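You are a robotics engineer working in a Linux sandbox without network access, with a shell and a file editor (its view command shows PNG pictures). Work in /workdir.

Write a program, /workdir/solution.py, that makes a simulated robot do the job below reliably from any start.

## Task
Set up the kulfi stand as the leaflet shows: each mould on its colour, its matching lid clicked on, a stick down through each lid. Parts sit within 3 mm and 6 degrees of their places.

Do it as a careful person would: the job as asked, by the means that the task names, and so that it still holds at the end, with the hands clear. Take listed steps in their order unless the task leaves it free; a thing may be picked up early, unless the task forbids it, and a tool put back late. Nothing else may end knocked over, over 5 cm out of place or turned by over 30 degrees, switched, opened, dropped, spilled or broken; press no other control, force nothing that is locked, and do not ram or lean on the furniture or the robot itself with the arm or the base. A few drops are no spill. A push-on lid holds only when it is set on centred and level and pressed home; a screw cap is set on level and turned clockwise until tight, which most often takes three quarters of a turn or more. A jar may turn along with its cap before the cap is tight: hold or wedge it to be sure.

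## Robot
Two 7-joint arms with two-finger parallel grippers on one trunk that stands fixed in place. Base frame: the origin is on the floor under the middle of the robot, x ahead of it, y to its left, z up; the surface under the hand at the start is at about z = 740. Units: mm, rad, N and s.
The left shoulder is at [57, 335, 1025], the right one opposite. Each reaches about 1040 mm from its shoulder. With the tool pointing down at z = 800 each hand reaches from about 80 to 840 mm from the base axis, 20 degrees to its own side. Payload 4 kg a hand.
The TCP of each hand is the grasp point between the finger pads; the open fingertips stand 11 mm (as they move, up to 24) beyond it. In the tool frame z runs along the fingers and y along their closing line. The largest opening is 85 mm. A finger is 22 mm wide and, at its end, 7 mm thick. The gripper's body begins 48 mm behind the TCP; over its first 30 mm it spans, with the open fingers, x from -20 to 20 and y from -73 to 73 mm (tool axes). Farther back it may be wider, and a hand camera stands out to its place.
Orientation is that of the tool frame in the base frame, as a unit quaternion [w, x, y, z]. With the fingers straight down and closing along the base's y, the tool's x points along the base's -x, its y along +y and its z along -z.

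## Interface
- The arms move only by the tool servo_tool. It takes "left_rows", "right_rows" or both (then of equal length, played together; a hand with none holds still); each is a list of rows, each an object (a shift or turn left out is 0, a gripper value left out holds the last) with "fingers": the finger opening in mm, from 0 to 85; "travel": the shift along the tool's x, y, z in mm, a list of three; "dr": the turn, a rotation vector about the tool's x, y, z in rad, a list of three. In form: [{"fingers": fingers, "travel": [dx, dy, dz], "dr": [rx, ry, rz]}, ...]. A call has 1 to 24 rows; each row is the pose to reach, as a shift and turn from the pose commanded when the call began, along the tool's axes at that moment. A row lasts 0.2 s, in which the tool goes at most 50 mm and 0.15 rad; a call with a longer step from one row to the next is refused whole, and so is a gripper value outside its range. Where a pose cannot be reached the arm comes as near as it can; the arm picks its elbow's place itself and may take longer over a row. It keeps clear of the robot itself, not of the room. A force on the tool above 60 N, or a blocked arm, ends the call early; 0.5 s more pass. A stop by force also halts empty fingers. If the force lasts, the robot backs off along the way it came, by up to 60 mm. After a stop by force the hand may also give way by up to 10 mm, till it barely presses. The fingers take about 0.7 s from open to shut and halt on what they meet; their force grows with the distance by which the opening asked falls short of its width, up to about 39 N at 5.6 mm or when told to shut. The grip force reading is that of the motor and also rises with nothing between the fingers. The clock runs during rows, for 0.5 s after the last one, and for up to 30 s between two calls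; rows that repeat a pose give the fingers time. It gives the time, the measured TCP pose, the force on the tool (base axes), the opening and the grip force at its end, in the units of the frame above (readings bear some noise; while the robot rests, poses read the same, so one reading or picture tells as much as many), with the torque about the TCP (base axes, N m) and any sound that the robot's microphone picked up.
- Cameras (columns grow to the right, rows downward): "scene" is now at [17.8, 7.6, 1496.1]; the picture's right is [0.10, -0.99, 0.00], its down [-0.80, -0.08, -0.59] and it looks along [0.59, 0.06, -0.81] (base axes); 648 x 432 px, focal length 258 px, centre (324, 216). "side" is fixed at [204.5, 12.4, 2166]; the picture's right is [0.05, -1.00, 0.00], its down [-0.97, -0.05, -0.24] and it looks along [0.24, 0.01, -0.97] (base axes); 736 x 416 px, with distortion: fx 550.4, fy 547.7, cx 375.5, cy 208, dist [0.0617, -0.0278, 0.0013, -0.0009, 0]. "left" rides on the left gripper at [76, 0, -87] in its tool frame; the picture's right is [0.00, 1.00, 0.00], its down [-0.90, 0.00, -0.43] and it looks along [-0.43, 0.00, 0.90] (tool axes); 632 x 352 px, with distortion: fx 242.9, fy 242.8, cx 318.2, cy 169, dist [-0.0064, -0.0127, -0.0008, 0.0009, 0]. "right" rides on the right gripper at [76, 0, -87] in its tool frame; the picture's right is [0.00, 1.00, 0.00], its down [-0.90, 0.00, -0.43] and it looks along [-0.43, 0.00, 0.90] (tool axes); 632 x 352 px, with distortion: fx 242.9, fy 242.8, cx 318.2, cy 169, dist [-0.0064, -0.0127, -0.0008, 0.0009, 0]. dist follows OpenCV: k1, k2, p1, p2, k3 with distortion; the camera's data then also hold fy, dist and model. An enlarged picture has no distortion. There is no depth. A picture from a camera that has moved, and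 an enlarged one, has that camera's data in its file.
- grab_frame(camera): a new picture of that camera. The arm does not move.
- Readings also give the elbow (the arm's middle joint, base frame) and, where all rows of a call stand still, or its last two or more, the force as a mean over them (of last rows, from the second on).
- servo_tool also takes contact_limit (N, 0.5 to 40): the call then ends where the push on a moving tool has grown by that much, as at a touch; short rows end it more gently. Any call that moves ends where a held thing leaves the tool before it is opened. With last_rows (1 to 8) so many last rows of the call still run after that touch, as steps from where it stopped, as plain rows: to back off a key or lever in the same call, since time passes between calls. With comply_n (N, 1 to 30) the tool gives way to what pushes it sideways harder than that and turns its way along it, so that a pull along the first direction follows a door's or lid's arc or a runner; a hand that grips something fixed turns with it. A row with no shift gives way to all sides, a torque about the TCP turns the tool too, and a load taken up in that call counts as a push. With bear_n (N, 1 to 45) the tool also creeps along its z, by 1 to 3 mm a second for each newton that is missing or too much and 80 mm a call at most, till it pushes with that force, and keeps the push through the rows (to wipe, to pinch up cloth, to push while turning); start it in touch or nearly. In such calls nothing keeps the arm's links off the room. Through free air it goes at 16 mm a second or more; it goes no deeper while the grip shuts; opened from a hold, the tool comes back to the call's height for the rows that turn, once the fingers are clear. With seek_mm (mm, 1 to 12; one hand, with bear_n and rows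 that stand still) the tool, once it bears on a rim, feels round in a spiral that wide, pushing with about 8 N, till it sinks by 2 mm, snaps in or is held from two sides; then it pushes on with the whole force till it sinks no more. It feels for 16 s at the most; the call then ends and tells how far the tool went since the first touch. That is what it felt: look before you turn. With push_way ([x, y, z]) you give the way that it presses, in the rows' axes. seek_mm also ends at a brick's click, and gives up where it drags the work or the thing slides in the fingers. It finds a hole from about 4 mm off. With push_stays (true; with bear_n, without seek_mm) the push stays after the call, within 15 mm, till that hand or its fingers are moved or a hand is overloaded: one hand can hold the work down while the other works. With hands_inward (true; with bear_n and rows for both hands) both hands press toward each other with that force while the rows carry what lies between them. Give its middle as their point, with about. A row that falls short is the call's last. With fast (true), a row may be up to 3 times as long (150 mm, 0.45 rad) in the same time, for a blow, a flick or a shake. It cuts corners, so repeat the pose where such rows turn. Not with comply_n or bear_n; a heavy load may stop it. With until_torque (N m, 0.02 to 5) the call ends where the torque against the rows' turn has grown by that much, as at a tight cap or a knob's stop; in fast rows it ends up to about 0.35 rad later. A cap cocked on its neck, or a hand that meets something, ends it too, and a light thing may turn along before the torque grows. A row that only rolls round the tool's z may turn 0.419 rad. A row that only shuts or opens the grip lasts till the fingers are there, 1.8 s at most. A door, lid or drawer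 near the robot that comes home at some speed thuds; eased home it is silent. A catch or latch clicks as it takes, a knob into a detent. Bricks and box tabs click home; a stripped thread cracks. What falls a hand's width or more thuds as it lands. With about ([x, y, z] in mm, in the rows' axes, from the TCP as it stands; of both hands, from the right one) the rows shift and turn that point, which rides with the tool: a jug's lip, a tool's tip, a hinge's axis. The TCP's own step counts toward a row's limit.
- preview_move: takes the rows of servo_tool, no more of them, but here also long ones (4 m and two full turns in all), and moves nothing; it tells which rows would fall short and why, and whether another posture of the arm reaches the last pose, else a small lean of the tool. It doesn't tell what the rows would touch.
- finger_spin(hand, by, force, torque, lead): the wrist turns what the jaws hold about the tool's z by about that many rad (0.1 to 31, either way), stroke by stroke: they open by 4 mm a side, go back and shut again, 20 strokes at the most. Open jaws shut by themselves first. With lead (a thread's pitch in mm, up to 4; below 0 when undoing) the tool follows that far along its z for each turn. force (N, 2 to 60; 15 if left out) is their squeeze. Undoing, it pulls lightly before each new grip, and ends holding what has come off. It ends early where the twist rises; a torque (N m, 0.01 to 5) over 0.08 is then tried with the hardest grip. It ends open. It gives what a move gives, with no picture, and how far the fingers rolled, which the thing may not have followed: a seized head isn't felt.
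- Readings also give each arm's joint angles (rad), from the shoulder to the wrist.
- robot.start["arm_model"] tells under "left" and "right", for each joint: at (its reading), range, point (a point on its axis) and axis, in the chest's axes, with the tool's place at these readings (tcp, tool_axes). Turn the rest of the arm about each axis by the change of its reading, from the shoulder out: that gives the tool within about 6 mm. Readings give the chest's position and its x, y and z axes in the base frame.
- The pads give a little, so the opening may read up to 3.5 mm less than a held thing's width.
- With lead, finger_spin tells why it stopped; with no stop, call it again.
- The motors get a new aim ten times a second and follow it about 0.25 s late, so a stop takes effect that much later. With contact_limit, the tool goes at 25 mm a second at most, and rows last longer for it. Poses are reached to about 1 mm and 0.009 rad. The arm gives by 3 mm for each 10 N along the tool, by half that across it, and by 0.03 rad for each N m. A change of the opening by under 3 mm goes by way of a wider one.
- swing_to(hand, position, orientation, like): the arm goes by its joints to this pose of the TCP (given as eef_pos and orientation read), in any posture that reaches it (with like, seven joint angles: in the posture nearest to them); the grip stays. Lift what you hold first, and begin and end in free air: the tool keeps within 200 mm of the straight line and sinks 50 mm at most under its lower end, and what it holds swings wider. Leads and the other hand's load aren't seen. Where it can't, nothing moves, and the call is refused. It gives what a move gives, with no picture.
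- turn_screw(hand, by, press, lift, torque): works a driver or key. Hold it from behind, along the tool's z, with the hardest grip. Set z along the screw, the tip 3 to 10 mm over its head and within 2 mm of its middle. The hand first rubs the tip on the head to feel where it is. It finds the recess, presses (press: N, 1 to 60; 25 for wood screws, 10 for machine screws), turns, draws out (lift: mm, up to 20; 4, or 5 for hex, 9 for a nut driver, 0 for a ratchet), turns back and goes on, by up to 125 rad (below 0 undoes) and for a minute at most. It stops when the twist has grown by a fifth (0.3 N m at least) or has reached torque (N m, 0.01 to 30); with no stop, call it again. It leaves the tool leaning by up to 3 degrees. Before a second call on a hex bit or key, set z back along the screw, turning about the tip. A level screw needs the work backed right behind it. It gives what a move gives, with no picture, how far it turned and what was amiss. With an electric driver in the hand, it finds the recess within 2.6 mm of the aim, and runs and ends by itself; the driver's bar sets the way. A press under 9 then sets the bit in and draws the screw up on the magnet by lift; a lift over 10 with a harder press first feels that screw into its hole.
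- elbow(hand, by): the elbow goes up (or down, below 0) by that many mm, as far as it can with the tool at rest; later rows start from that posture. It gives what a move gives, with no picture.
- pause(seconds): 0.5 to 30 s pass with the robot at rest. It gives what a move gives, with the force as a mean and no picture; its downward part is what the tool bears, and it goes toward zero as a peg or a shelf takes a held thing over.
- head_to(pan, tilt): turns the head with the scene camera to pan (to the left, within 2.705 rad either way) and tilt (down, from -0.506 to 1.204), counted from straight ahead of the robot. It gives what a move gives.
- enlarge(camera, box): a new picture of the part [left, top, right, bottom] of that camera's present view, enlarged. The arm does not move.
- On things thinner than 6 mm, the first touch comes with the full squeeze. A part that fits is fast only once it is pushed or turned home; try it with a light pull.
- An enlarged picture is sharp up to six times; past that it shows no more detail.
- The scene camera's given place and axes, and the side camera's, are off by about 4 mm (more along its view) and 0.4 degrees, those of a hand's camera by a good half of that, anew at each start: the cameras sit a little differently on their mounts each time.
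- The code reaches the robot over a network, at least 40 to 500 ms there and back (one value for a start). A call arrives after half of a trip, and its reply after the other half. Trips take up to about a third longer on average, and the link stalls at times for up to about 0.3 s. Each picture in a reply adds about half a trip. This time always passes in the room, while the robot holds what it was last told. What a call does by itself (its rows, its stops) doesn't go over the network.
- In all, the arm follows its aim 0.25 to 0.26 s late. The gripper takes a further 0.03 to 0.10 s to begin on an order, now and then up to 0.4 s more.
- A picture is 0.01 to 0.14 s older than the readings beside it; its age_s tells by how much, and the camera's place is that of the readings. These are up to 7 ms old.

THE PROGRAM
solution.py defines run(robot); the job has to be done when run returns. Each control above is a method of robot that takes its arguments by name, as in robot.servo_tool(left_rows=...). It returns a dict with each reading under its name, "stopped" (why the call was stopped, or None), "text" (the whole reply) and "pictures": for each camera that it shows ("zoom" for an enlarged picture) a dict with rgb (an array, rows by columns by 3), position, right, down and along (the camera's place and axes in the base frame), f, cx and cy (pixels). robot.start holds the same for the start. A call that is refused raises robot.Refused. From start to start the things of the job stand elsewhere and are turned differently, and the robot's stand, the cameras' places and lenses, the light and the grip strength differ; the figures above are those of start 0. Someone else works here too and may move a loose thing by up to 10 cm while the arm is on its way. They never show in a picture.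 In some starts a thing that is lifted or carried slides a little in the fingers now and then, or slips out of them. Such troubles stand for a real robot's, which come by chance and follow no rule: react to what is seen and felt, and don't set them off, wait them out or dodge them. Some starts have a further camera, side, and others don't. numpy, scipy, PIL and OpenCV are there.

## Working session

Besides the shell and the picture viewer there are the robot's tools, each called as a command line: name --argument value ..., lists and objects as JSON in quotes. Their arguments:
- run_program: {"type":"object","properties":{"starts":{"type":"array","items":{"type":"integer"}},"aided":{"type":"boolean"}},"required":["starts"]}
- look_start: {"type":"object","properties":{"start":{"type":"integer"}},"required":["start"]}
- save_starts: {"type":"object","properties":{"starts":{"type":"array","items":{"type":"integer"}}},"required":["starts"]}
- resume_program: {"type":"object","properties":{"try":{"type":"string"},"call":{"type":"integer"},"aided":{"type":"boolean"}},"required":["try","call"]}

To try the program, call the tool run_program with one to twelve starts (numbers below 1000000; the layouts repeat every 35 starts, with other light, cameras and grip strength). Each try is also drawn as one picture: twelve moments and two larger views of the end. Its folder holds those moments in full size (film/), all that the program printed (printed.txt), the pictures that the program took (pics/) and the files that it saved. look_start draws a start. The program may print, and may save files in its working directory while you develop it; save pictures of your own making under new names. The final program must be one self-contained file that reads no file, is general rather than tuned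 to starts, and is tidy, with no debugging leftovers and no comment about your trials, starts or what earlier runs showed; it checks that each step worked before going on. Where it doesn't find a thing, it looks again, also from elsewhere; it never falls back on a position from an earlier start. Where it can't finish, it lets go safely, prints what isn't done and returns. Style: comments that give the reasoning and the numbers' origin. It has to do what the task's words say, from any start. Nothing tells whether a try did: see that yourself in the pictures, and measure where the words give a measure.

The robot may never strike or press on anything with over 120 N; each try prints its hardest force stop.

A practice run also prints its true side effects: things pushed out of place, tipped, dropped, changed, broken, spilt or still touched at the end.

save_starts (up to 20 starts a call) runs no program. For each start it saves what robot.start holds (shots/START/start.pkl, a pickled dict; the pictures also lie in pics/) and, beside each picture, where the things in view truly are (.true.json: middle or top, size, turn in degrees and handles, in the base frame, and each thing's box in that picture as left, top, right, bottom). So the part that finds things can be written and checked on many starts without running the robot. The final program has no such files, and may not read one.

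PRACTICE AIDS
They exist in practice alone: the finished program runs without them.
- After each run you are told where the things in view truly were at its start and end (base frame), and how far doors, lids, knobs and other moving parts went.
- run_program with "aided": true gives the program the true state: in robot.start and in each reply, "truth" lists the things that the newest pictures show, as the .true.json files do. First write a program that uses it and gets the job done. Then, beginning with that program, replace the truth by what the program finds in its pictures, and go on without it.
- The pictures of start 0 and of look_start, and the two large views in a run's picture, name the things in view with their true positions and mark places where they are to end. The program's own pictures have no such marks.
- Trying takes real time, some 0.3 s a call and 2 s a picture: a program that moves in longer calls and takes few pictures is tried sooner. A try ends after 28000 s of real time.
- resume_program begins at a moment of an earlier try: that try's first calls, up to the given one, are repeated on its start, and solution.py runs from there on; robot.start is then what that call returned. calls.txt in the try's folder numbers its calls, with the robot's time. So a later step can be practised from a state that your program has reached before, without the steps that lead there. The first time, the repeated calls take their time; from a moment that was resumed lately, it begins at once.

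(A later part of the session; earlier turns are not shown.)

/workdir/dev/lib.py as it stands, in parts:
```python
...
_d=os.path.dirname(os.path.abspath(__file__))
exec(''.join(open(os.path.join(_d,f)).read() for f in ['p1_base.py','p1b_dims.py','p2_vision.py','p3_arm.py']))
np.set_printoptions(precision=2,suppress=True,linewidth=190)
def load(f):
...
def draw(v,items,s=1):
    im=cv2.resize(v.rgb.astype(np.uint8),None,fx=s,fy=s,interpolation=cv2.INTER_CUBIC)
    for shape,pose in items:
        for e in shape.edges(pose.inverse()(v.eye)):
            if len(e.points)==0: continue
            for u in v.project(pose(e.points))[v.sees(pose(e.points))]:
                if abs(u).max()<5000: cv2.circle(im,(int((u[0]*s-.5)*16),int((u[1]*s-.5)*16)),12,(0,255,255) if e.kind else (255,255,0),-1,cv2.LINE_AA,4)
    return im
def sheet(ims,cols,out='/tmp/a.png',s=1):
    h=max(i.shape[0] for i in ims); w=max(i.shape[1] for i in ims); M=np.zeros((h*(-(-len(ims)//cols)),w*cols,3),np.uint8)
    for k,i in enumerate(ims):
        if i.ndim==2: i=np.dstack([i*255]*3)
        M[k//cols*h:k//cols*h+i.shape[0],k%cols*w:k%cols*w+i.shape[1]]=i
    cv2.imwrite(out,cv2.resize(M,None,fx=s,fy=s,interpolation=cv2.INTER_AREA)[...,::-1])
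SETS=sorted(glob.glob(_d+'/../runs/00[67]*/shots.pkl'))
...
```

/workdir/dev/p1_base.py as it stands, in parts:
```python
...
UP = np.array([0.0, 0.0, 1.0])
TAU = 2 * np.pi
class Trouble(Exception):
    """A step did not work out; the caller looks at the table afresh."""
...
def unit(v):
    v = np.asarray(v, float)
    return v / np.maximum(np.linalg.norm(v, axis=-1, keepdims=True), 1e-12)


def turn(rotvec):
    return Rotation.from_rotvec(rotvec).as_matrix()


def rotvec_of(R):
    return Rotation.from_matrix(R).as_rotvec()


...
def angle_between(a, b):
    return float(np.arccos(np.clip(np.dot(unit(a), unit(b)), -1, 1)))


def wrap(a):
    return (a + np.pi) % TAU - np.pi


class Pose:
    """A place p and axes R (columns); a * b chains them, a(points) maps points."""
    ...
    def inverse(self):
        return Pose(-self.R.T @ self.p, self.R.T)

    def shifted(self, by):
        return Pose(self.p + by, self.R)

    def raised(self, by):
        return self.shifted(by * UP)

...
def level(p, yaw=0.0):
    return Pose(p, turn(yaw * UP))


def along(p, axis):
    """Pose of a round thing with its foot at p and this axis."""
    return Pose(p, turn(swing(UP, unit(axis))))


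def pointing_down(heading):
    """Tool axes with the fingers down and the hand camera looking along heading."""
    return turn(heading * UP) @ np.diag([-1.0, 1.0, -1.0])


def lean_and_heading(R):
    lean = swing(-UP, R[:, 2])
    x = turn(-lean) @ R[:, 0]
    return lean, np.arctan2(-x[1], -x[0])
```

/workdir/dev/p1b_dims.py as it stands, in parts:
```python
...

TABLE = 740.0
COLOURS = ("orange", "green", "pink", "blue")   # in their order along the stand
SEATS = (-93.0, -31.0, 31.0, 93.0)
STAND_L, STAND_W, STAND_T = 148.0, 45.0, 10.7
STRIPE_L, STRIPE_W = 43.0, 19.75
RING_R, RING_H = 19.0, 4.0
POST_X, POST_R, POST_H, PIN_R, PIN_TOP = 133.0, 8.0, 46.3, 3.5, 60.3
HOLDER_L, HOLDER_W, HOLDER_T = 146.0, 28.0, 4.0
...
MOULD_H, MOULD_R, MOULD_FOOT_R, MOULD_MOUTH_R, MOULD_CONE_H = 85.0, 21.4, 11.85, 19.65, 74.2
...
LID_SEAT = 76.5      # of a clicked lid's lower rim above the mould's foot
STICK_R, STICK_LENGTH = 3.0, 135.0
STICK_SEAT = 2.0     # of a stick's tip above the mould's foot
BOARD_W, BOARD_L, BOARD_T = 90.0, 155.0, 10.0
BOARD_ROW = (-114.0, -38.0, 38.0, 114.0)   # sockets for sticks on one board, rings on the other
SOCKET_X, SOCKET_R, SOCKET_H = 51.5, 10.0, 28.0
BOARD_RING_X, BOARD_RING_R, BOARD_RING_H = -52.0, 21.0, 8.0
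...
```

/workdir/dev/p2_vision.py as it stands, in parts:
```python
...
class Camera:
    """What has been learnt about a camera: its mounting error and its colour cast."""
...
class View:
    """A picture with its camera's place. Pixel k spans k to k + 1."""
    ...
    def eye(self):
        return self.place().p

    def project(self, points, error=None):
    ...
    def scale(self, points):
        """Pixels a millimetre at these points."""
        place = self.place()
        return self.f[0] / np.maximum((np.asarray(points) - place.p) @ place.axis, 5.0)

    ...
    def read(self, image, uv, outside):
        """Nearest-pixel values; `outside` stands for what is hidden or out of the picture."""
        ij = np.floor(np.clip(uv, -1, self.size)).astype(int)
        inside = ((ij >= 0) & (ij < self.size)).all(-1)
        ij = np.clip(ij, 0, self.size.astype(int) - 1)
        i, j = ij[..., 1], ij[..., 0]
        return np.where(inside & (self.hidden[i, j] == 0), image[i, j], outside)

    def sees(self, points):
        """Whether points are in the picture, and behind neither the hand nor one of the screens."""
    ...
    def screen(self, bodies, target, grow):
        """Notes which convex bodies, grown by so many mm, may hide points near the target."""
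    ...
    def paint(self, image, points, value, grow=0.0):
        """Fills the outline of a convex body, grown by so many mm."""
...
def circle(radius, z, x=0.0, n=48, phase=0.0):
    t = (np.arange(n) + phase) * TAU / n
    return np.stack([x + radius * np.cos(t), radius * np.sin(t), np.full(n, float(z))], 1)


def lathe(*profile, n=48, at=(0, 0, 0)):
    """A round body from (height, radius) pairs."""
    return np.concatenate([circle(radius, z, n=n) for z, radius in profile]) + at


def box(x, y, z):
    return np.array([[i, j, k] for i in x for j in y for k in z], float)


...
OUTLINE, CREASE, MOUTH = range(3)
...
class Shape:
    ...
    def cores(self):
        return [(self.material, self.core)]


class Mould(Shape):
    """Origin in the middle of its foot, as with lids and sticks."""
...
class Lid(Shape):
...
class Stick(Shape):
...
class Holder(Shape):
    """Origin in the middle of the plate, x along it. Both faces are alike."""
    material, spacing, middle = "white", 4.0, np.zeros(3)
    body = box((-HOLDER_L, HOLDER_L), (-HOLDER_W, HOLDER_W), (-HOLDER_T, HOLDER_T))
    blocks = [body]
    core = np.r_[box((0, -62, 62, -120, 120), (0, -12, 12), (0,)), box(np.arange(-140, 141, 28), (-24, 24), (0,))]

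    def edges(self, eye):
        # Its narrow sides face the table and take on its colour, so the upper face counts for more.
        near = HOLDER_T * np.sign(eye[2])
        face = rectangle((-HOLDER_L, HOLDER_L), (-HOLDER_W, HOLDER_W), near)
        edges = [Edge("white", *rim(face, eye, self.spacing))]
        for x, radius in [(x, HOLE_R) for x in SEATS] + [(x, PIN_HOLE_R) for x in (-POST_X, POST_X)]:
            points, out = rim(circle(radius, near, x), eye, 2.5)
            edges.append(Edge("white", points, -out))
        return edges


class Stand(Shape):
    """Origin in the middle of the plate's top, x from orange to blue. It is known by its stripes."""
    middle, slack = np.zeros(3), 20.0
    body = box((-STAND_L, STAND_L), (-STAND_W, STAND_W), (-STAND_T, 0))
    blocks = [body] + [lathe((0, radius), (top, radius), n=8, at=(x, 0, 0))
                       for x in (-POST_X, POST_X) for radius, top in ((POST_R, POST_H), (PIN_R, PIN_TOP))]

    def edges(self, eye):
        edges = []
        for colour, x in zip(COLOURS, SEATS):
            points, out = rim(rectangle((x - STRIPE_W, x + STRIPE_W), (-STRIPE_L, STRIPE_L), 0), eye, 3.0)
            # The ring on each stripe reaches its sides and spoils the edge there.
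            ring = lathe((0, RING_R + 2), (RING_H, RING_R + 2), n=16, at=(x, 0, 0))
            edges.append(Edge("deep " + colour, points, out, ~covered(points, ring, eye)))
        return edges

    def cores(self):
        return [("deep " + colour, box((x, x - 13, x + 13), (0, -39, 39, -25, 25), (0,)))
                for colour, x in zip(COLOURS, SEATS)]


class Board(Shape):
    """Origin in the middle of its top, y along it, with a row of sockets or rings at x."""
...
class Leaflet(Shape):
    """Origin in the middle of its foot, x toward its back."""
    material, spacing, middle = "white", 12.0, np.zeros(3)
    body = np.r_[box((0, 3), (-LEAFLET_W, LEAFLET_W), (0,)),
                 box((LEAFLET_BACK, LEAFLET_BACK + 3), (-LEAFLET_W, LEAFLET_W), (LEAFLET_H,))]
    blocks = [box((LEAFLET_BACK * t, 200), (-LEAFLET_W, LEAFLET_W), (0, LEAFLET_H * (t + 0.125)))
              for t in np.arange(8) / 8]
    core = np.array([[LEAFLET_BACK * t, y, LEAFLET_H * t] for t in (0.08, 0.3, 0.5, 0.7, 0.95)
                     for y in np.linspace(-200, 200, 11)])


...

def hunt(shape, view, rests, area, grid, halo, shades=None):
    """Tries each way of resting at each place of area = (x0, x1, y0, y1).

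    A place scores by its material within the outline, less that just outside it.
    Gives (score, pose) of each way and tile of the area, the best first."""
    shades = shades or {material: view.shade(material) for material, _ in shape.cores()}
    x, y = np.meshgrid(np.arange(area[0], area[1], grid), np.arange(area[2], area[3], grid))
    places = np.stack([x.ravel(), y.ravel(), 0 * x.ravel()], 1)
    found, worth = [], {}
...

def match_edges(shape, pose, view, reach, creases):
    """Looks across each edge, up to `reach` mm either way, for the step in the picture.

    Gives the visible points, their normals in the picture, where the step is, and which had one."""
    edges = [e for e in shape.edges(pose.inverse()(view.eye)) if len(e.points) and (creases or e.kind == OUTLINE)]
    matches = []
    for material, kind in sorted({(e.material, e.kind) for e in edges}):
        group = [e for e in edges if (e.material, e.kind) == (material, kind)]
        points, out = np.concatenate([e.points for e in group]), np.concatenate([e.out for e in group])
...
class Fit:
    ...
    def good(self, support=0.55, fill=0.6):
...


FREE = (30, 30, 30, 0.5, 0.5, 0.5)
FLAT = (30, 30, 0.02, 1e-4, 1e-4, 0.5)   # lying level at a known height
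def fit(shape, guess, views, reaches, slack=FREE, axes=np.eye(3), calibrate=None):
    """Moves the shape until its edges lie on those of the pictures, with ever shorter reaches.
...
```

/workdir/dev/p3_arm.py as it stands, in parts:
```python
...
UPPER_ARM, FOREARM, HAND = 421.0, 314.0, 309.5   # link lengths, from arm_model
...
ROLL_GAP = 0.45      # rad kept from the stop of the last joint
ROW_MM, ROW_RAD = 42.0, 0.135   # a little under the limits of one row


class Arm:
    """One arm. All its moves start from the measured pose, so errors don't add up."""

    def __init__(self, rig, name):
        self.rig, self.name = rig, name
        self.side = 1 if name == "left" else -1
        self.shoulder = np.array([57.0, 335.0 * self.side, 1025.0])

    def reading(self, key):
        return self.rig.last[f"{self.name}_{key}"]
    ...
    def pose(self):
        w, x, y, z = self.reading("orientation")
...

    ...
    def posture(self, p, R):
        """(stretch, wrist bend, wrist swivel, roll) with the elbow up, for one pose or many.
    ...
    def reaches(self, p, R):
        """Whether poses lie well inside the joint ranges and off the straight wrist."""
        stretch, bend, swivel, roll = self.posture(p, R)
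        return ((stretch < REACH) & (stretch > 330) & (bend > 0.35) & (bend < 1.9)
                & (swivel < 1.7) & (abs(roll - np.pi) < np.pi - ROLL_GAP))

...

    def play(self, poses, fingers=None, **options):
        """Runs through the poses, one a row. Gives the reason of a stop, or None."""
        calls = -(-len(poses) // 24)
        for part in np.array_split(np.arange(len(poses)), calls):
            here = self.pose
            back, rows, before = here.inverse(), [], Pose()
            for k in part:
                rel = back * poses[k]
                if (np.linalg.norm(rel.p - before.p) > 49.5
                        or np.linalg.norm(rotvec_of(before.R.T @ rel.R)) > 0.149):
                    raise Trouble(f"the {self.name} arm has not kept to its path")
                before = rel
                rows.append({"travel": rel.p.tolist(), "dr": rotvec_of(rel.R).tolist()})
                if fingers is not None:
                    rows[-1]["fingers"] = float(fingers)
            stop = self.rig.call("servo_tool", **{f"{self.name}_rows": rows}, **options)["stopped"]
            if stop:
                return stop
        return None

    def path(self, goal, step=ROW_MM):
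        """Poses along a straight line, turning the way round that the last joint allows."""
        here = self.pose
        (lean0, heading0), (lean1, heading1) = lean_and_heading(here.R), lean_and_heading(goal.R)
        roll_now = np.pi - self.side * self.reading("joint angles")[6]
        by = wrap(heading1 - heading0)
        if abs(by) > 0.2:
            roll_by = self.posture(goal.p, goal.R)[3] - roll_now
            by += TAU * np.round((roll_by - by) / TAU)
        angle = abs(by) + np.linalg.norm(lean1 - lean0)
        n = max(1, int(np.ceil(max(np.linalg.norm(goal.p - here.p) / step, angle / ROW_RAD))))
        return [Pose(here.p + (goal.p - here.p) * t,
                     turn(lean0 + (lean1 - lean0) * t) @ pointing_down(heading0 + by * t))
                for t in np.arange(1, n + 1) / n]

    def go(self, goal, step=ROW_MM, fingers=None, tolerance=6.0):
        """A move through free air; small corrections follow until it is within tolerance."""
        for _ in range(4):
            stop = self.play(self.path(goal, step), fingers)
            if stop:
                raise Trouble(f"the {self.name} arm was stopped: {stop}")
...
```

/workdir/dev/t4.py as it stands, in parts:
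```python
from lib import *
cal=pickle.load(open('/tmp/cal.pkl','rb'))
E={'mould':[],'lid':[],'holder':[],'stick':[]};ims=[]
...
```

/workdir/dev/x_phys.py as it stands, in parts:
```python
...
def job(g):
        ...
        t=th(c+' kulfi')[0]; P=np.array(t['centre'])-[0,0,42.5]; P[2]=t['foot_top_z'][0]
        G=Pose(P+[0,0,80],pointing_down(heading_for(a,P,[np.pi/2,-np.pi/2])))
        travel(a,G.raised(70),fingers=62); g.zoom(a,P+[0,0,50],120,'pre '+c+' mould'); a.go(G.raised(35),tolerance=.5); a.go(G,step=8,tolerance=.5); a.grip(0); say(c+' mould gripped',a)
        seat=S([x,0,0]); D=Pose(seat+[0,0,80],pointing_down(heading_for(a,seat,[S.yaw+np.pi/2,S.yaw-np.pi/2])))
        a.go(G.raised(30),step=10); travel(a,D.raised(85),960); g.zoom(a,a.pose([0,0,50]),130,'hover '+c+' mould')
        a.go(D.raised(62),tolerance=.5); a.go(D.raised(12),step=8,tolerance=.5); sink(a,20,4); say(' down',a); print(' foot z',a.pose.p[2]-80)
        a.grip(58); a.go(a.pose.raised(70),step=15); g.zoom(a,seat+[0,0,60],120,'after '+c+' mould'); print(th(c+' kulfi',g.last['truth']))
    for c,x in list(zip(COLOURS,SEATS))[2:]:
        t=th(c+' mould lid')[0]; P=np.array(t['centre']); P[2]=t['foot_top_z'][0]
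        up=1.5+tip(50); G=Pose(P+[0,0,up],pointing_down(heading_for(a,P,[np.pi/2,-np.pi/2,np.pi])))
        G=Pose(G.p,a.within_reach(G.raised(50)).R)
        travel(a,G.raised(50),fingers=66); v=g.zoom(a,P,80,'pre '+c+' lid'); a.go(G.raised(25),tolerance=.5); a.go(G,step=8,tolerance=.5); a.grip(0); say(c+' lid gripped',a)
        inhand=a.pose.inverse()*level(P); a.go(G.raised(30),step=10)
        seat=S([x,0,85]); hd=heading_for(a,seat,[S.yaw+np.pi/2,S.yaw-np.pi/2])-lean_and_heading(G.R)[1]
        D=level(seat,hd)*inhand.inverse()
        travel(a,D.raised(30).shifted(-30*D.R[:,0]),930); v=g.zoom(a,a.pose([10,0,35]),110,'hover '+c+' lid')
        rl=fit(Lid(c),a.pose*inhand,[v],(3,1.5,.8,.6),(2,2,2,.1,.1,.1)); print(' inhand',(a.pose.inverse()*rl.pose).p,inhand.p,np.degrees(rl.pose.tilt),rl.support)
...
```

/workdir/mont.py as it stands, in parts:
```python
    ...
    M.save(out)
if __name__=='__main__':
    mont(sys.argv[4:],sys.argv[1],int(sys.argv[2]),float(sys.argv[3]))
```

View /tmp/a.png

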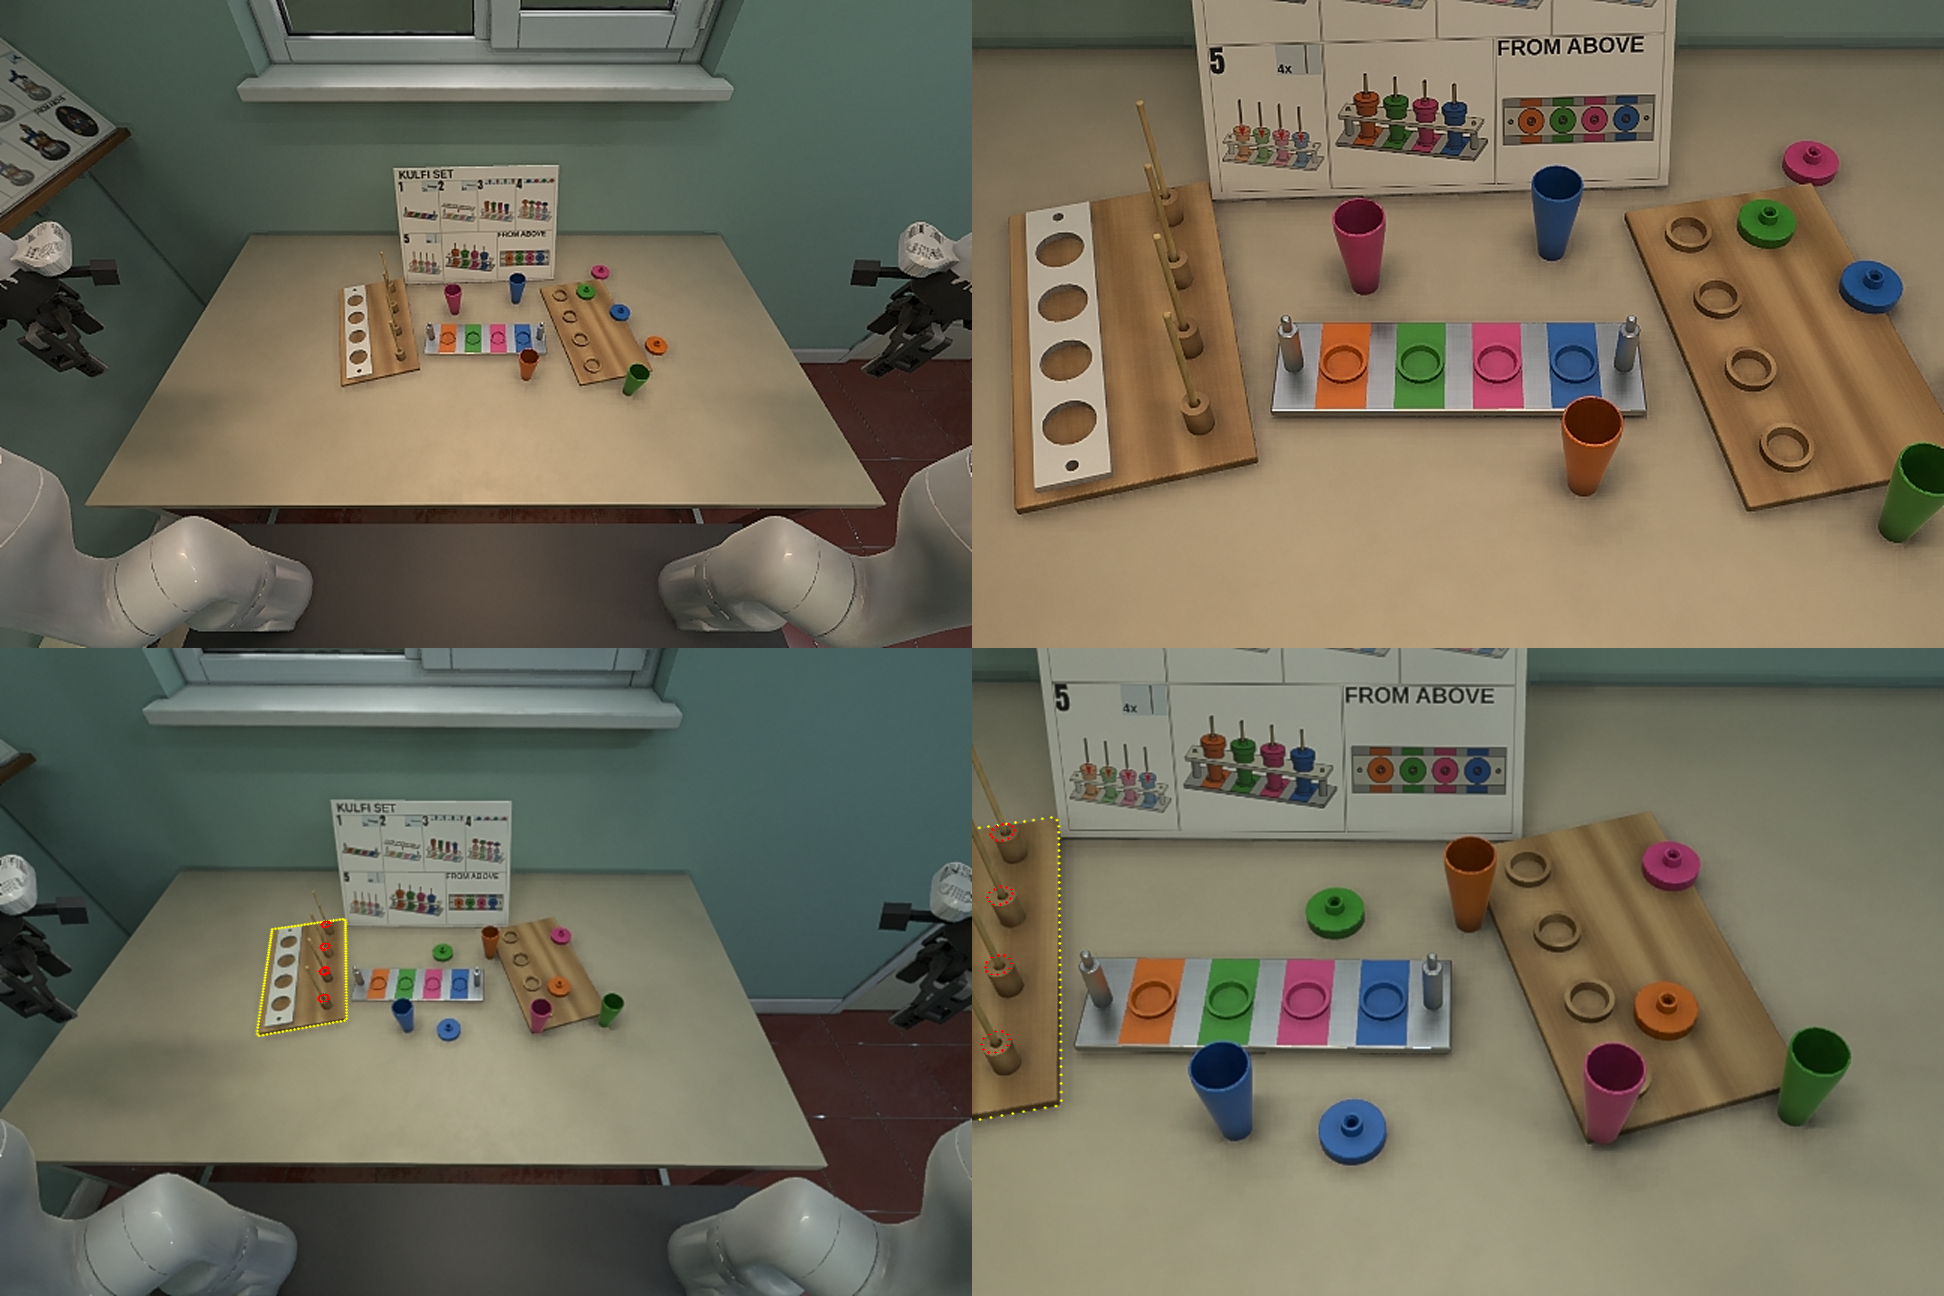

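```bash
cd /workdir/dev; python3 - <<'E'
s=open('p2_vision.py').read()
a=s.index('def hunt('); b=s.index('def match_edges(')
s=s[:a]+'''def hunt(shape, view, shades, rests, grid):
    """Tries each way of resting at each place on the table, `grid` mm apart.

    A place scores by its material within the outline, less that just outside it.
    Gives (score, pose) of the best place in each part of the table, for each way."""
    x, y = np.meshgrid(np.arange(*TABLE_X, grid), np.arange(*TABLE_Y, grid))
    places = np.stack([x.ravel(), y.ravel(), 0 * x.ravel()], 1)
    groups, worth = [], {}
    for rest in rests:
        # Only places with some of the material near the thing's middle are worth a score.
        height = round(float(rest(shape.middle)[2]))
        if height not in worth:
            within = places[view.sees(places + height * UP)]
            reach = int(2 * shape.slack * view.scale(within + height * UP).mean()) + 1 if len(within) else 1
            near = np.min([cv2.dilate(shade, np.ones((reach, reach), np.uint8)) for shade in shades.values()], 0)
            worth[height] = within[view.read(near, view.project(within + height * UP), 0) > 0.5]
        spots = worth[height] - rest(shape.middle) * [1, 1, 0]
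        score = np.mean([view.read(shades[material], view.project(spots[:, None] + rest(core)), 0.3).mean(1)
                         for material, core in shape.cores()], 0)
        tiles = (spots[:, 0] // 160) * 100 + spots[:, 1] // 160
        for tile in np.unique(tiles[score > 0.45]):
            best = np.flatnonzero(tiles == tile)
            best = best[np.argsort(-score[best])[:60]]
            groups.append((score[best], spots[best], rest))
    found = []
    for score, spots, rest in sorted(groups, key=lambda group: -group[0][0])[:40]:
        outline = [e for e in shape.edges(rest.shifted(spots[0]).inverse()(view.eye))
                   if e.kind == OUTLINE and len(e.points)]
        total = sum(len(e.points) for e in outline)
        for e in outline:
            around = rest((e.points + (2 + 0.5 * grid) * e.out)[::max(1, total // 60)])
            spill = view.read(shades[e.material], view.project(spots[:, None] + around), 0.2)
            score = score - spill.mean(1) * len(e.points) / total
        found.append((float(score.max()), rest.shifted(spots[score.argmax()])))
    return found


'''+s[b:]
s=s.replace("middle, slack = np.zeros(3), 20.0","middle, slack = np.zeros(3), 90.0")
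s=s.replace('''    material, spacing, middle = "white", 4.0, np.zeros(3)
''','''    material, spacing, middle = "white", 4.0, np.zeros(3)
''')
s=s.replace('''    material, spacing, middle = "white", 12.0, np.zeros(3)''','''    material, spacing, middle, slack = "white", 12.0, np.zeros(3), 15.0''')
open('p2_vision.py','w').write(s)
s=open('p1b_dims.py').read()
s=s.replace("TABLE = 740.0\n","TABLE = 740.0\nTABLE_X, TABLE_Y = (230.0, 1030.0), (-720.0, 720.0)   # where things are looked for\n").replace("51.5, 10.0, 28.0","51.5, 11.0, 28.0")
open('p1b_dims.py','w').write(s)

s=open('p3_arm.py').read()
a=s.index('    def play(self')
s=s[:a]+'''    def play(self, poses, fingers=None, **options):
        """Runs through the poses, one a row. Gives the reason of a stop, or None."""
        for part in np.array_split(np.arange(len(poses)), -(-len(poses) // 24)):
            rows = []
            for k in part:
                step = self.aim.inverse() * poses[k]
                rows.append({"travel": step.p.tolist(), "dr": rotvec_of(step.R).tolist()})
                if fingers is not None:
                    rows[-1]["fingers"] = float(fingers)
            stop = self.rig.call("servo_tool", **{f"{self.name}_rows": rows}, **options)["stopped"]
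            if stop:
                # The aim has stayed on the path, about where the tool is.
                way = unit(poses[part[-1]].p - self.aim.p)
                self.aim = self.aim.shifted(way * np.dot(self.pose.p - self.aim.p, way))
                if not self.is_at(self.aim):
                    self.aim = self.pose
                return stop
            self.aim = poses[part[-1]]
        return None

    def is_at(self, goal):
        """Within what the rounding of the aim and of the joints explains."""
        return (np.linalg.norm(self.pose.p - goal.p) < 2 * AIM_MM
                and np.linalg.norm(rotvec_of(self.pose.R.T @ goal.R)) < 1.6 * AIM_RAD)

    def path(self, start, goal, step=ROW_MM):
        """Poses along a straight line, turning the way round that the last joint allows."""
        (lean0, heading0), (lean1, heading1) = lean_and_heading(start.R), lean_and_heading(goal.R)
        by = wrap(heading1 - heading0)
        if abs(by) > 0.2:
            roll_by = self.posture(goal.p, goal.R)[3] - self.posture(start.p, start.R)[3]
            by += TAU * np.round((roll_by - by) / TAU)
        angle = abs(by) + np.linalg.norm(lean1 - lean0)
        n = max(1, int(np.ceil(max(np.linalg.norm(goal.p - start.p) / step, angle / ROW_RAD))))
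        return [Pose(start.p + (goal.p - start.p) * t,
                     turn(lean0 + (lean1 - lean0) * t) @ pointing_down(heading0 + by * t))
                for t in np.arange(1, n + 1) / n]

    def go(self, goal, step=ROW_MM, fingers=None):
        """A move through free air. The last pose is repeated so that the arm comes to rest."""
        for _ in range(3):
            stop = self.play(self.path(self.aim, goal, step) + [goal], fingers)
            if stop:
                raise Trouble(f"the {self.name} arm was stopped: {stop}")
            if self.is_at(goal):
                return
            self.aim = self.pose
        if np.linalg.norm(self.pose.p - goal.p) > 5 or angle_between(self.pose.axis, goal.axis) > 0.04:
            raise Trouble(f"the {self.name} arm does not get to {goal.p.round()}")

    def settle(self, goal, point):
        """Brings a point (tool frame) as near to its place in the goal as the rounded aim allows.

        Corrections come in whole steps: smaller ones would only flip the rounding to and fro."""
        def whole(error, step):
            return step * np.trunc(error / step + 0.4 * np.sign(error))

        for _ in range(3):
            here = self.pose
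            spin = whole(rotvec_of(goal.R @ here.R.T), AIM_RAD)
            shift = whole((goal(point) - here(point) - np.cross(spin, here.R @ point)) * [1, 1, 0], AIM_MM)
            if not spin.any() and not shift.any():
                return
            if self.play([Pose(self.aim.p + shift, turn(spin) @ self.aim.R)] * 2):
                raise Trouble(f"the {self.name} arm was stopped while lining up")

    def sink(self, z, limit=TOUCH_N, step=4.0):
        """Straight down until the tool is at height z or feels a touch. Tells whether it touched."""
        drop = self.pose.p[2] - z
        if drop < 0.5:
            return False
        n = int(np.ceil(drop / step))
        stop = self.play([self.aim.raised(-drop * (k + 1) / n) for k in range(n)], contact_limit=limit)
        if stop and "as much as was asked" not in stop:
            raise Trouble(f"the {self.name} arm was stopped: {stop}")
        return bool(stop)

    def grip(self, opening):
        """Sets the fingers and waits for them (0.7 s, and up to 0.5 s before they begin)."""
        self.rig.call("servo_tool", **{f"{self.name}_rows": [{"fingers": float(opening)}] * 4})

    @property
    def rest(self):
        """Out to the side: clear of the other arm and of the scene camera's view of the work."""
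        return Pose([330, 560 * self.side, 1060], pointing_down(2.2 * self.side))

    def take_rest_posture(self):
        """Brings the joints into the elbow-up posture that posture() reckons with."""
        x, y, z, w = Rotation.from_matrix(self.rest.R).as_quat()
        self.rig.call("swing_to", hand=self.name, position=self.rest.p.tolist(), orientation=[w, x, y, z],
                      like=[-0.69, 0.1, 0.0, 1.7, 0.0, 1.35, 1.63])
        self.aim = self.rest if self.is_at(self.rest) else self.pose


def tip_depth(width):
    """How far the fingertips stand beyond the TCP: they swing on links 57 mm long."""
    return np.sqrt(57.1 ** 2 - (width / 2 - 5) ** 2) - 32.1


def finger_blocks(width):
    tip, y = tip_depth(width), width / 2
    return [np.concatenate([box((-11, 11), (side * y, side * (y + thick)), (tip - back,))
                            for back, thick in ((0, 7.5), (14, 9), (37, 17))]) for side in (1, -1)]


def link_blocks(width):
    tip, y = tip_depth(width), width / 2
    return [np.r_[box((-20, 20), (side * y, side * (y + 24)), (tip - 37,)),
                  box((-20, 20), (side * (y + 31),), (tip - 50,)),
                  box((-20, 20), (side * min(5, y), side * max(64, y + 31)), (-78,))] for side in (1, -1)]


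PALM = box((-22, 22), (-35, 35), (-62, -80))
WRIST_BLOCKS = [lathe((-78, 42), (-HAND, 50), n=12),
                box((20, 100), (-22, 22), (-72, -125)),     # the hand camera on its bracket
                box((0, 85), (-50, 50), (-140, -200))]      # the housing above it


class Rig:
    """The robot: its latest readings, its arms and its cameras."""

    def __init__(self, robot):
        self.robot, self.last, self.heard = robot, dict(robot.start), ""
        self.arms = {name: Arm(self, name) for name in ("left", "right")}
        self.cameras = {name: Camera() for name in ("scene", "left", "right")}
        self.frames = {name: View(robot.start["pictures"][name], self.cameras[name]) for name in self.cameras}
        self.mounts = {name: arm.pose.inverse() * self.frames[name].given for name, arm in self.arms.items()}

    def call(self, control, **arguments):
        try:
            reply = getattr(self.robot, control)(**arguments)
        except self.robot.Refused as refusal:
            raise Trouble(f"{control} was refused: {refusal}") from None
        self.last.update(reply)
        self.heard += str(reply.get("heard", ""))
        return reply

    def shoot(self, name, around=None):
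        """A new picture: the whole one, or enlarged to what the points `around` take up."""
        frame, arm = self.frames[name], self.arms.get(name)
        if arm:
            frame.given = arm.pose * self.mounts[name]
        if around is None:
            picture = self.call("grab_frame", camera=name)["pictures"][name]
            self.frames[name] = View(picture, self.cameras[name])
        else:
            uv = frame.project(around)
            half = frame.size / 2 * np.clip((np.ptp(uv, axis=0) / frame.size).max() * 1.1, 1 / 6, 0.99)
            middle = np.clip((uv.min(0) + uv.max(0)) / 2, half, frame.size - half)
            edges = [int(v) for v in np.r_[middle - half, middle + half]]
            picture = self.call("enlarge", camera=name, box=edges)["pictures"]["zoom"]
        view = View(picture, self.cameras[name])
        if arm:
            for block in finger_blocks(arm.width) + link_blocks(arm.width) + [PALM]:
                view.paint(view.hidden, arm.pose(block), 1, 1.0)
        return view
'''
s=s.replace('''ROW_MM, ROW_RAD = 42.0, 0.135   # a little under the limits of one row
''','''ROW_MM, ROW_RAD = 42.0, 0.135   # a little under the limits of one row
AIM_MM, AIM_RAD = 1.0, 0.00873  # the arm's aim comes in such steps, along and about the base's axes
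TOUCH_N = 3.5        # well above the 0.5 N of noise in the force
''')
s=s.replace('''"""One arm. All its moves start from the measured pose, so errors don't add up."""''','''"""One arm. Rows count from the pose last commanded, which `aim` keeps track of."""''')
s=s.replace('''        self.shoulder = np.array([57.0, 335.0 * self.side, 1025.0])
''','''        self.shoulder = np.array([57.0, 335.0 * self.side, 1025.0])
        self.aim = self.pose
''').replace("stretch > 330","stretch > 290")
open('p3_arm.py','w').write(s)
E
cat > p4_scene.py <<'E'


# ---------------------------------------------------------------------------
# The table and what stands on it
# ---------------------------------------------------------------------------

class Relief:
    """Heights of what stands on the table, on a grid of 2 mm."""
    CELL, CORNER, SIZE = 2.0, np.array([0.0, -1000.0]), (650, 1000)

    def __init__(self, blocks):
        height = np.full(self.SIZE, TABLE, np.float32)
        for block in sorted(blocks, key=lambda block: block[:, 2].max()):
            cells = ((block[:, :2] - self.CORNER) / self.CELL).round().astype(np.int32)
            cv2.fillConvexPoly(height, cv2.convexHull(cells[:, ::-1].copy()), float(block[:, 2].max()))
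        self._grown = {0: height}

    def under(self, points, margin=0):
        """The greatest height within `margin` mm of each point."""
        if margin not in self._grown:
            size = 2 * int(margin / self.CELL) + 1
            disc = cv2.getStructuringElement(cv2.MORPH_ELLIPSE, (size, size))
            self._grown[margin] = cv2.dilate(self._grown[0], disc)
        cells = ((points[..., :2] - self.CORNER) / self.CELL).round().astype(int)
        cells = np.clip(cells, 0, np.subtract(self.SIZE, 1))
        return self._grown[margin][cells[..., 0], cells[..., 1]]

    def lift(self, points, margin):
        """How far the points must rise to be above all that; below 0 if they have room to spare."""
        return float((self.under(points, margin) - points[..., 2]).max())


class Thing:
    """pose is where it was last seen, or None. A part has a seat on the stand, and is done when in it."""

    def __init__(self, name, shape, seat=None):
        self.name, self.shape, self.seat = name, shape, seat
        self.pose, self.done, self.failures = None, False, 0

    def blocks(self):
        return [] if self.pose is None else [self.pose(block) for block in self.shape.blocks]


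def lying(heading, slope, height):
    """A round thing on its side, its axis rising by slope, its foot's middle at that height."""
    return along([0, 0, height], turn(heading * UP) @ [np.cos(slope), 0, np.sin(slope)])


class Scene:
    COARSE = (9, 6, 4, 2.5, 2)   # reaches of a fit to pictures from afar

    def __init__(self):
        self.stand, self.leaflet = Thing("stand", Stand()), Thing("leaflet", Leaflet())
        self.boards = [Thing("board with sockets", Board(SOCKET_X, SOCKET_R, SOCKET_H)),
                       Thing("board with rings", Board(BOARD_RING_X, BOARD_RING_R, BOARD_RING_H))]
        self.holder = Thing("holder", Holder(), Pose([0, 0, POST_H + HOLDER_T]))
        places = list(zip(COLOURS, SEATS))
        self.moulds = [Thing(f"{c} mould", Mould(c), Pose([x, 0, 0])) for c, x in places]
        self.lids = [Thing(f"{c} lid", Lid(c), Pose([x, 0, LID_SEAT])) for c, x in places]
        self.sticks = [Thing(f"stick for the {c} mould", Stick(), Pose([x, 0, STICK_SEAT])) for c, x in places]
        self.steps = [[self.holder], self.moulds, self.lids, self.sticks]   # as the leaflet numbers them
        self.parts = sum(self.steps, [])
        self.things = [self.stand, self.leaflet] + self.boards + self.parts

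    def home(self, part):
        return self.stand.pose * part.seat

    def relief(self, but=()):
        return Relief([block for thing in self.things if thing not in but for block in thing.blocks()])

    def move_stand(self, pose):
        """What is already on the stand goes with it."""
        for part in self.parts:
            if part.done:
                part.pose = pose * self.stand.pose.inverse() * part.pose
        self.stand.pose = pose

    def measure(self, thing, guess, views, reaches, slack=FREE, axes=np.eye(3), calibrate=None):
        """Fits a thing to the pictures, leaving out what other things hide. Flat bases hide nothing."""
        blocks = [block for other in self.things if other is not thing
                  for block in other.blocks()[other is self.stand or other in self.boards:]]
        for view in views:
            view.screen(blocks, guess(thing.shape.body), 1.0)
        result = fit(thing.shape, guess, views, reaches, slack, axes, calibrate)
        for view in views:
            view.screens = []
        return result

    def ways_to_rest(self, thing):
        """(ways in which the thing may rest, the grid to try them on, their slack in a fit)."""
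        half_way = TABLE + BOARD_T / 2   # between the table and the boards
        headings = np.arange(0, TAU, TAU / 48)
        if thing is self.stand:
            return [level([0, 0, TABLE + STAND_T], yaw) for yaw in headings], 8, FLAT
        if thing is self.leaflet:
            return [level([0, 0, TABLE], yaw) for yaw in np.arange(-0.4, 0.41, 0.08)], 12, FLAT
        if thing in self.boards:
            # Sockets and rings are on the sides that face each other: x points to the robot's right.
            return [level([0, 0, TABLE + BOARD_T], -yaw) for yaw in headings[4:21]], 14, FLAT
        loose = (30, 30, 4, 0.2, 0.2, 0.5)
        if thing is self.holder:
            return [level([0, 0, half_way + HOLDER_T], yaw) for yaw in headings[:24] / 1], 6, (30, 30, 4, .03, .03, .5)
        if thing in self.moulds:
            slope = np.arctan((MOULD_R - MOULD_FOOT_R) / MOULD_CONE_H)
            return [level([0, 0, half_way])] + [lying(h, slope, half_way + MOULD_FOOT_R) for h in headings[::2]], 5, loose
        if thing in self.lids:
            return [level([0, 0, half_way])], 4, loose
        return [lying(h, 0, half_way + STICK_R) for h in np.arange(0, np.pi, np.pi / 60)], 3, (30, 30, 4, .1, .1, .5)

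    def locate(self, thing, views, known):
        """Looks for a thing where it was, where it may be expected, and then all over the table.

        known: the things that have been found in these pictures already."""
        shape = thing.shape
        rests, grid, slack = self.ways_to_rest(thing)

        def best_of(guesses):
            fits = [self.measure(thing, guess, views, self.COARSE, loose) for guess, loose in guesses]
            fits = [f for f in fits if f.good() and not any(
                type(other.shape) is type(shape) and other.shape.cores()[0][0] == shape.cores()[0][0]
                and np.linalg.norm(other.pose(shape.middle) - f.pose(shape.middle)) < 12 for other in known)]
            return max(fits, key=lambda f: f.support + f.fill, default=None)

        upright = (3, 3, 0.02, 1e-4, 1e-4, 0.5)
        found = best_of([(thing.pose, upright if thing in self.sticks else slack)]) if thing.pose else None
        if not found and thing in self.sticks and self.boards[0].pose:
            found = best_of([(self.boards[0].pose * Pose([SOCKET_X, y, 0]), upright) for y in BOARD_ROW])
        if not found:
            spots = []
            for view in views:
                shades = {material: view.shade(material).copy() for material, _ in shape.cores()}
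                for material, shade in shades.items():
                    for block in self.showing(material, known):
                        view.paint(shade, block, 0.3, 3.0)
                spots += hunt(shape, view, shades, rests, grid)
            guesses = []
            for _, spot in sorted(spots, key=lambda item: -item[0]):
                if len(guesses) < 5 and all(np.abs(spot(shape.body) - other(shape.body)).max() > 25
                                            for other in guesses):
                    guesses.append(spot)
            found = best_of([(guess, slack) for guess in guesses])
        return found

    def showing(self, material, known):
        """Blocks of those known things that could be taken for this material."""
        for other in known:
            if other is self.stand and material in COLOURS:
                x = SEATS[COLOURS.index(material)]
                yield other.pose(box((x - STRIPE_W, x + STRIPE_W), (-STRIPE_L, STRIPE_L), (0, RING_H)))
            elif other is self.leaflet or (other is self.stand and material == "white"):
                yield other.pose(other.shape.body)
            elif other is not self.stand and other.shape.material == material:
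                yield other.pose(other.shape.body)

    def survey(self, views, things, known=()):
        """Brings these things' poses up to date. Gives those that the pictures don't show."""
        known, missing = list(known), []
        for thing in things:
            found = self.locate(thing, views, known)
            if not found:
                missing.append(thing)
                continue
            known.append(thing)
            moved = not thing.pose or np.abs(found.pose(thing.shape.body) - thing.pose(thing.shape.body)).max() > 8
            if thing is self.stand and thing.pose and moved:
                self.move_stand(found.pose)
            elif moved or not (thing.done or thing is self.stand):
                thing.pose, thing.done = found.pose, False
            if thing is self.boards[1] and self.boards[0].pose and self.boards[0].pose.p[1] < thing.pose.p[1]:
                self.boards[0].pose, thing.pose = thing.pose, self.boards[0].pose
        return missing
E
sed -i "s/'p2_vision.py','p3_arm.py'\]/'p2_vision.py','p3_arm.py','p4_scene.py']/" lib.py
cat > t7.py <<'E'
from lib import *
import time,sys
ims=[]
def check(S,T):
    o=[]
    for th in S.things:
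        if th.pose is None: o.append(th.name+':MISSING'); continue
        key={'stand':'stand','leaflet':'leaflet','holder':'holder'}.get(th.name) or ('board' if 'board' in th.name else 'stick' if 'stick' in th.name else th.name.replace(' mould',' kulfi').replace(' lid',' mould lid'))
        c=th.pose([0,0,10.5] if 'lid' in th.name else th.shape.middle); ts=thing(T,key)
        if not ts: continue
        t=min(ts,key=lambda t:np.linalg.norm(c-t['centre'])); e=np.linalg.norm((c-t['centre'])[:2])
        if e>4 or abs(np.degrees(th.pose.tilt)-t['tilt'])>6 or th is S.leaflet: o.append('%s:%s t%.0f/%d'%(th.name,(c-t['centre']).round(),np.degrees(th.pose.tilt),t['tilt']))
    return o
if __name__=='__main__':
  for f in SETS:
    T,V,cams=load(f); vs=[v for v in V if v.tag=='survey']
    S=Scene(); t0=time.time(); S.survey(vs[1:],[S.stand]); C=pickle.load(open('/tmp/cal.pkl','rb'))[f][1]
    fit(Stand(),C,vs[1:],(8,5,3,2),(.3,.3,.01,1e-4,1e-4,.002),calibrate=(cams['scene'],(4,4,6,.007,.007,.007))); S.stand.pose=C
    t1=time.time(); m=S.survey(vs[1:],S.things); t2=time.time(); m2=S.survey(vs[1:],S.things)
    print(f[-18:-10],'%.1f %.1f %.1f'%(t1-t0,t2-t1,time.time()-t2),[t.name for t in m2],check(S,T))
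    if len(ims)<4:
      for v in (vs[0],vs[2]):
        im=draw(v,[(t.shape,t.pose) for t in S.things if t.pose],1.5)
        for b in S.boards[1].blocks()[1:]:
            for u in v.project(b[12:]): cv2.circle(im,tuple((u*1.5).astype(int).tolist()),1,(255,0,0),-1)
        ims.append(im)
  sheet(ims,2)
E
python3 t7.py
```

```text
6_start1 2.9 6.0 1.1 [] ['orange mould:[-5.  1.  6.] t2/0', 'green mould:[-3.  3.  5.] t1/0', 'pink mould:[-5. -0.  5.] t2/0', 'blue mould:[-5.  1.  4.] t1/0', 'blue lid:[ 4. -3. -6.] t0/0', 'stick for the green mould:[-7. -2.  0.] t0/0', 'stick for the pink mould:[-7. -2.  0.] t0/0']
_start10 2.6 5.7 1.6 ['stick for the blue mould'] ['board with rings:[  10. -561.   -9.] t0/0', 'orange mould:[-6. -0.  5.] t2/0', 'green mould:[-5.  2.  5.] t2/0', 'blue mould:[-5. -1.  5.] t2/0', 'stick for the pink mould:[-6. -3.  0.] t0/0', 'stick for the blue mould:MISSING']
_start13 2.5 6.0 1.2 ['leaflet'] ['leaflet:MISSING', 'orange mould:[-6.  4.  6.] t2/0', 'green mould:[-5.  1.  5.] t1/0', 'blue mould:[-5. -0.  4.] t2/0', 'stick for the green mould:[-7. -2.  0.] t0/0', 'stick for the pink mould:[-7. -3.  0.] t0/0']
_start17 2.6 5.9 1.2 ['leaflet'] ['leaflet:MISSING', 'orange mould:[-6.  4.  5.] t2/0', 'pink mould:[ 25. -11. -25.] t86/0', 'green lid:[-4.  1.  3.] t1/0', 'blue lid:[ 3. -4. -7.] t16/16', 'stick for the pink mould:[-5. -2.  0.] t0/0']
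7_start4 2.3 5.6 1.0 ['leaflet'] ['leaflet:MISSING', 'orange mould:[ 16.   2. -15.] t96/0', 'green mould:[-4.  2.  4.] t1/0', 'stick for the orange mould:[-6. -1.  1.] t0/0']
7_start5 2.4 7.1 1.6 ['stick for the blue mould'] ['orange mould:[-4.  3.  5.] t2/0', 'green mould:[ 4. -0. -5.] t1/0', 'pink mould:[-6.  5.  6.] t3/0', 'green lid:[ 6. -0. -6.] t0/0', 'stick for the green mould:[ 10.  17. -69.] t90/0', 'stick for the pink mould:[ 24.  22. -68.] t89/0', 'stick for the blue mould:MISSING']
7_start9 2.2 5.8 1.1 ['leaflet'] ['leaflet:MISSING', 'orange mould:[-6.  4.  6.] t3/0', 'green mould:[ 18. -11. -26.] t105/0', 'green lid:[ 5. -2. -6.] t22/22', 'blue lid:[ 6. -3. -7.] t0/0', 'stick for the blue mould:[-6. -1.  0.] t0/0']
```

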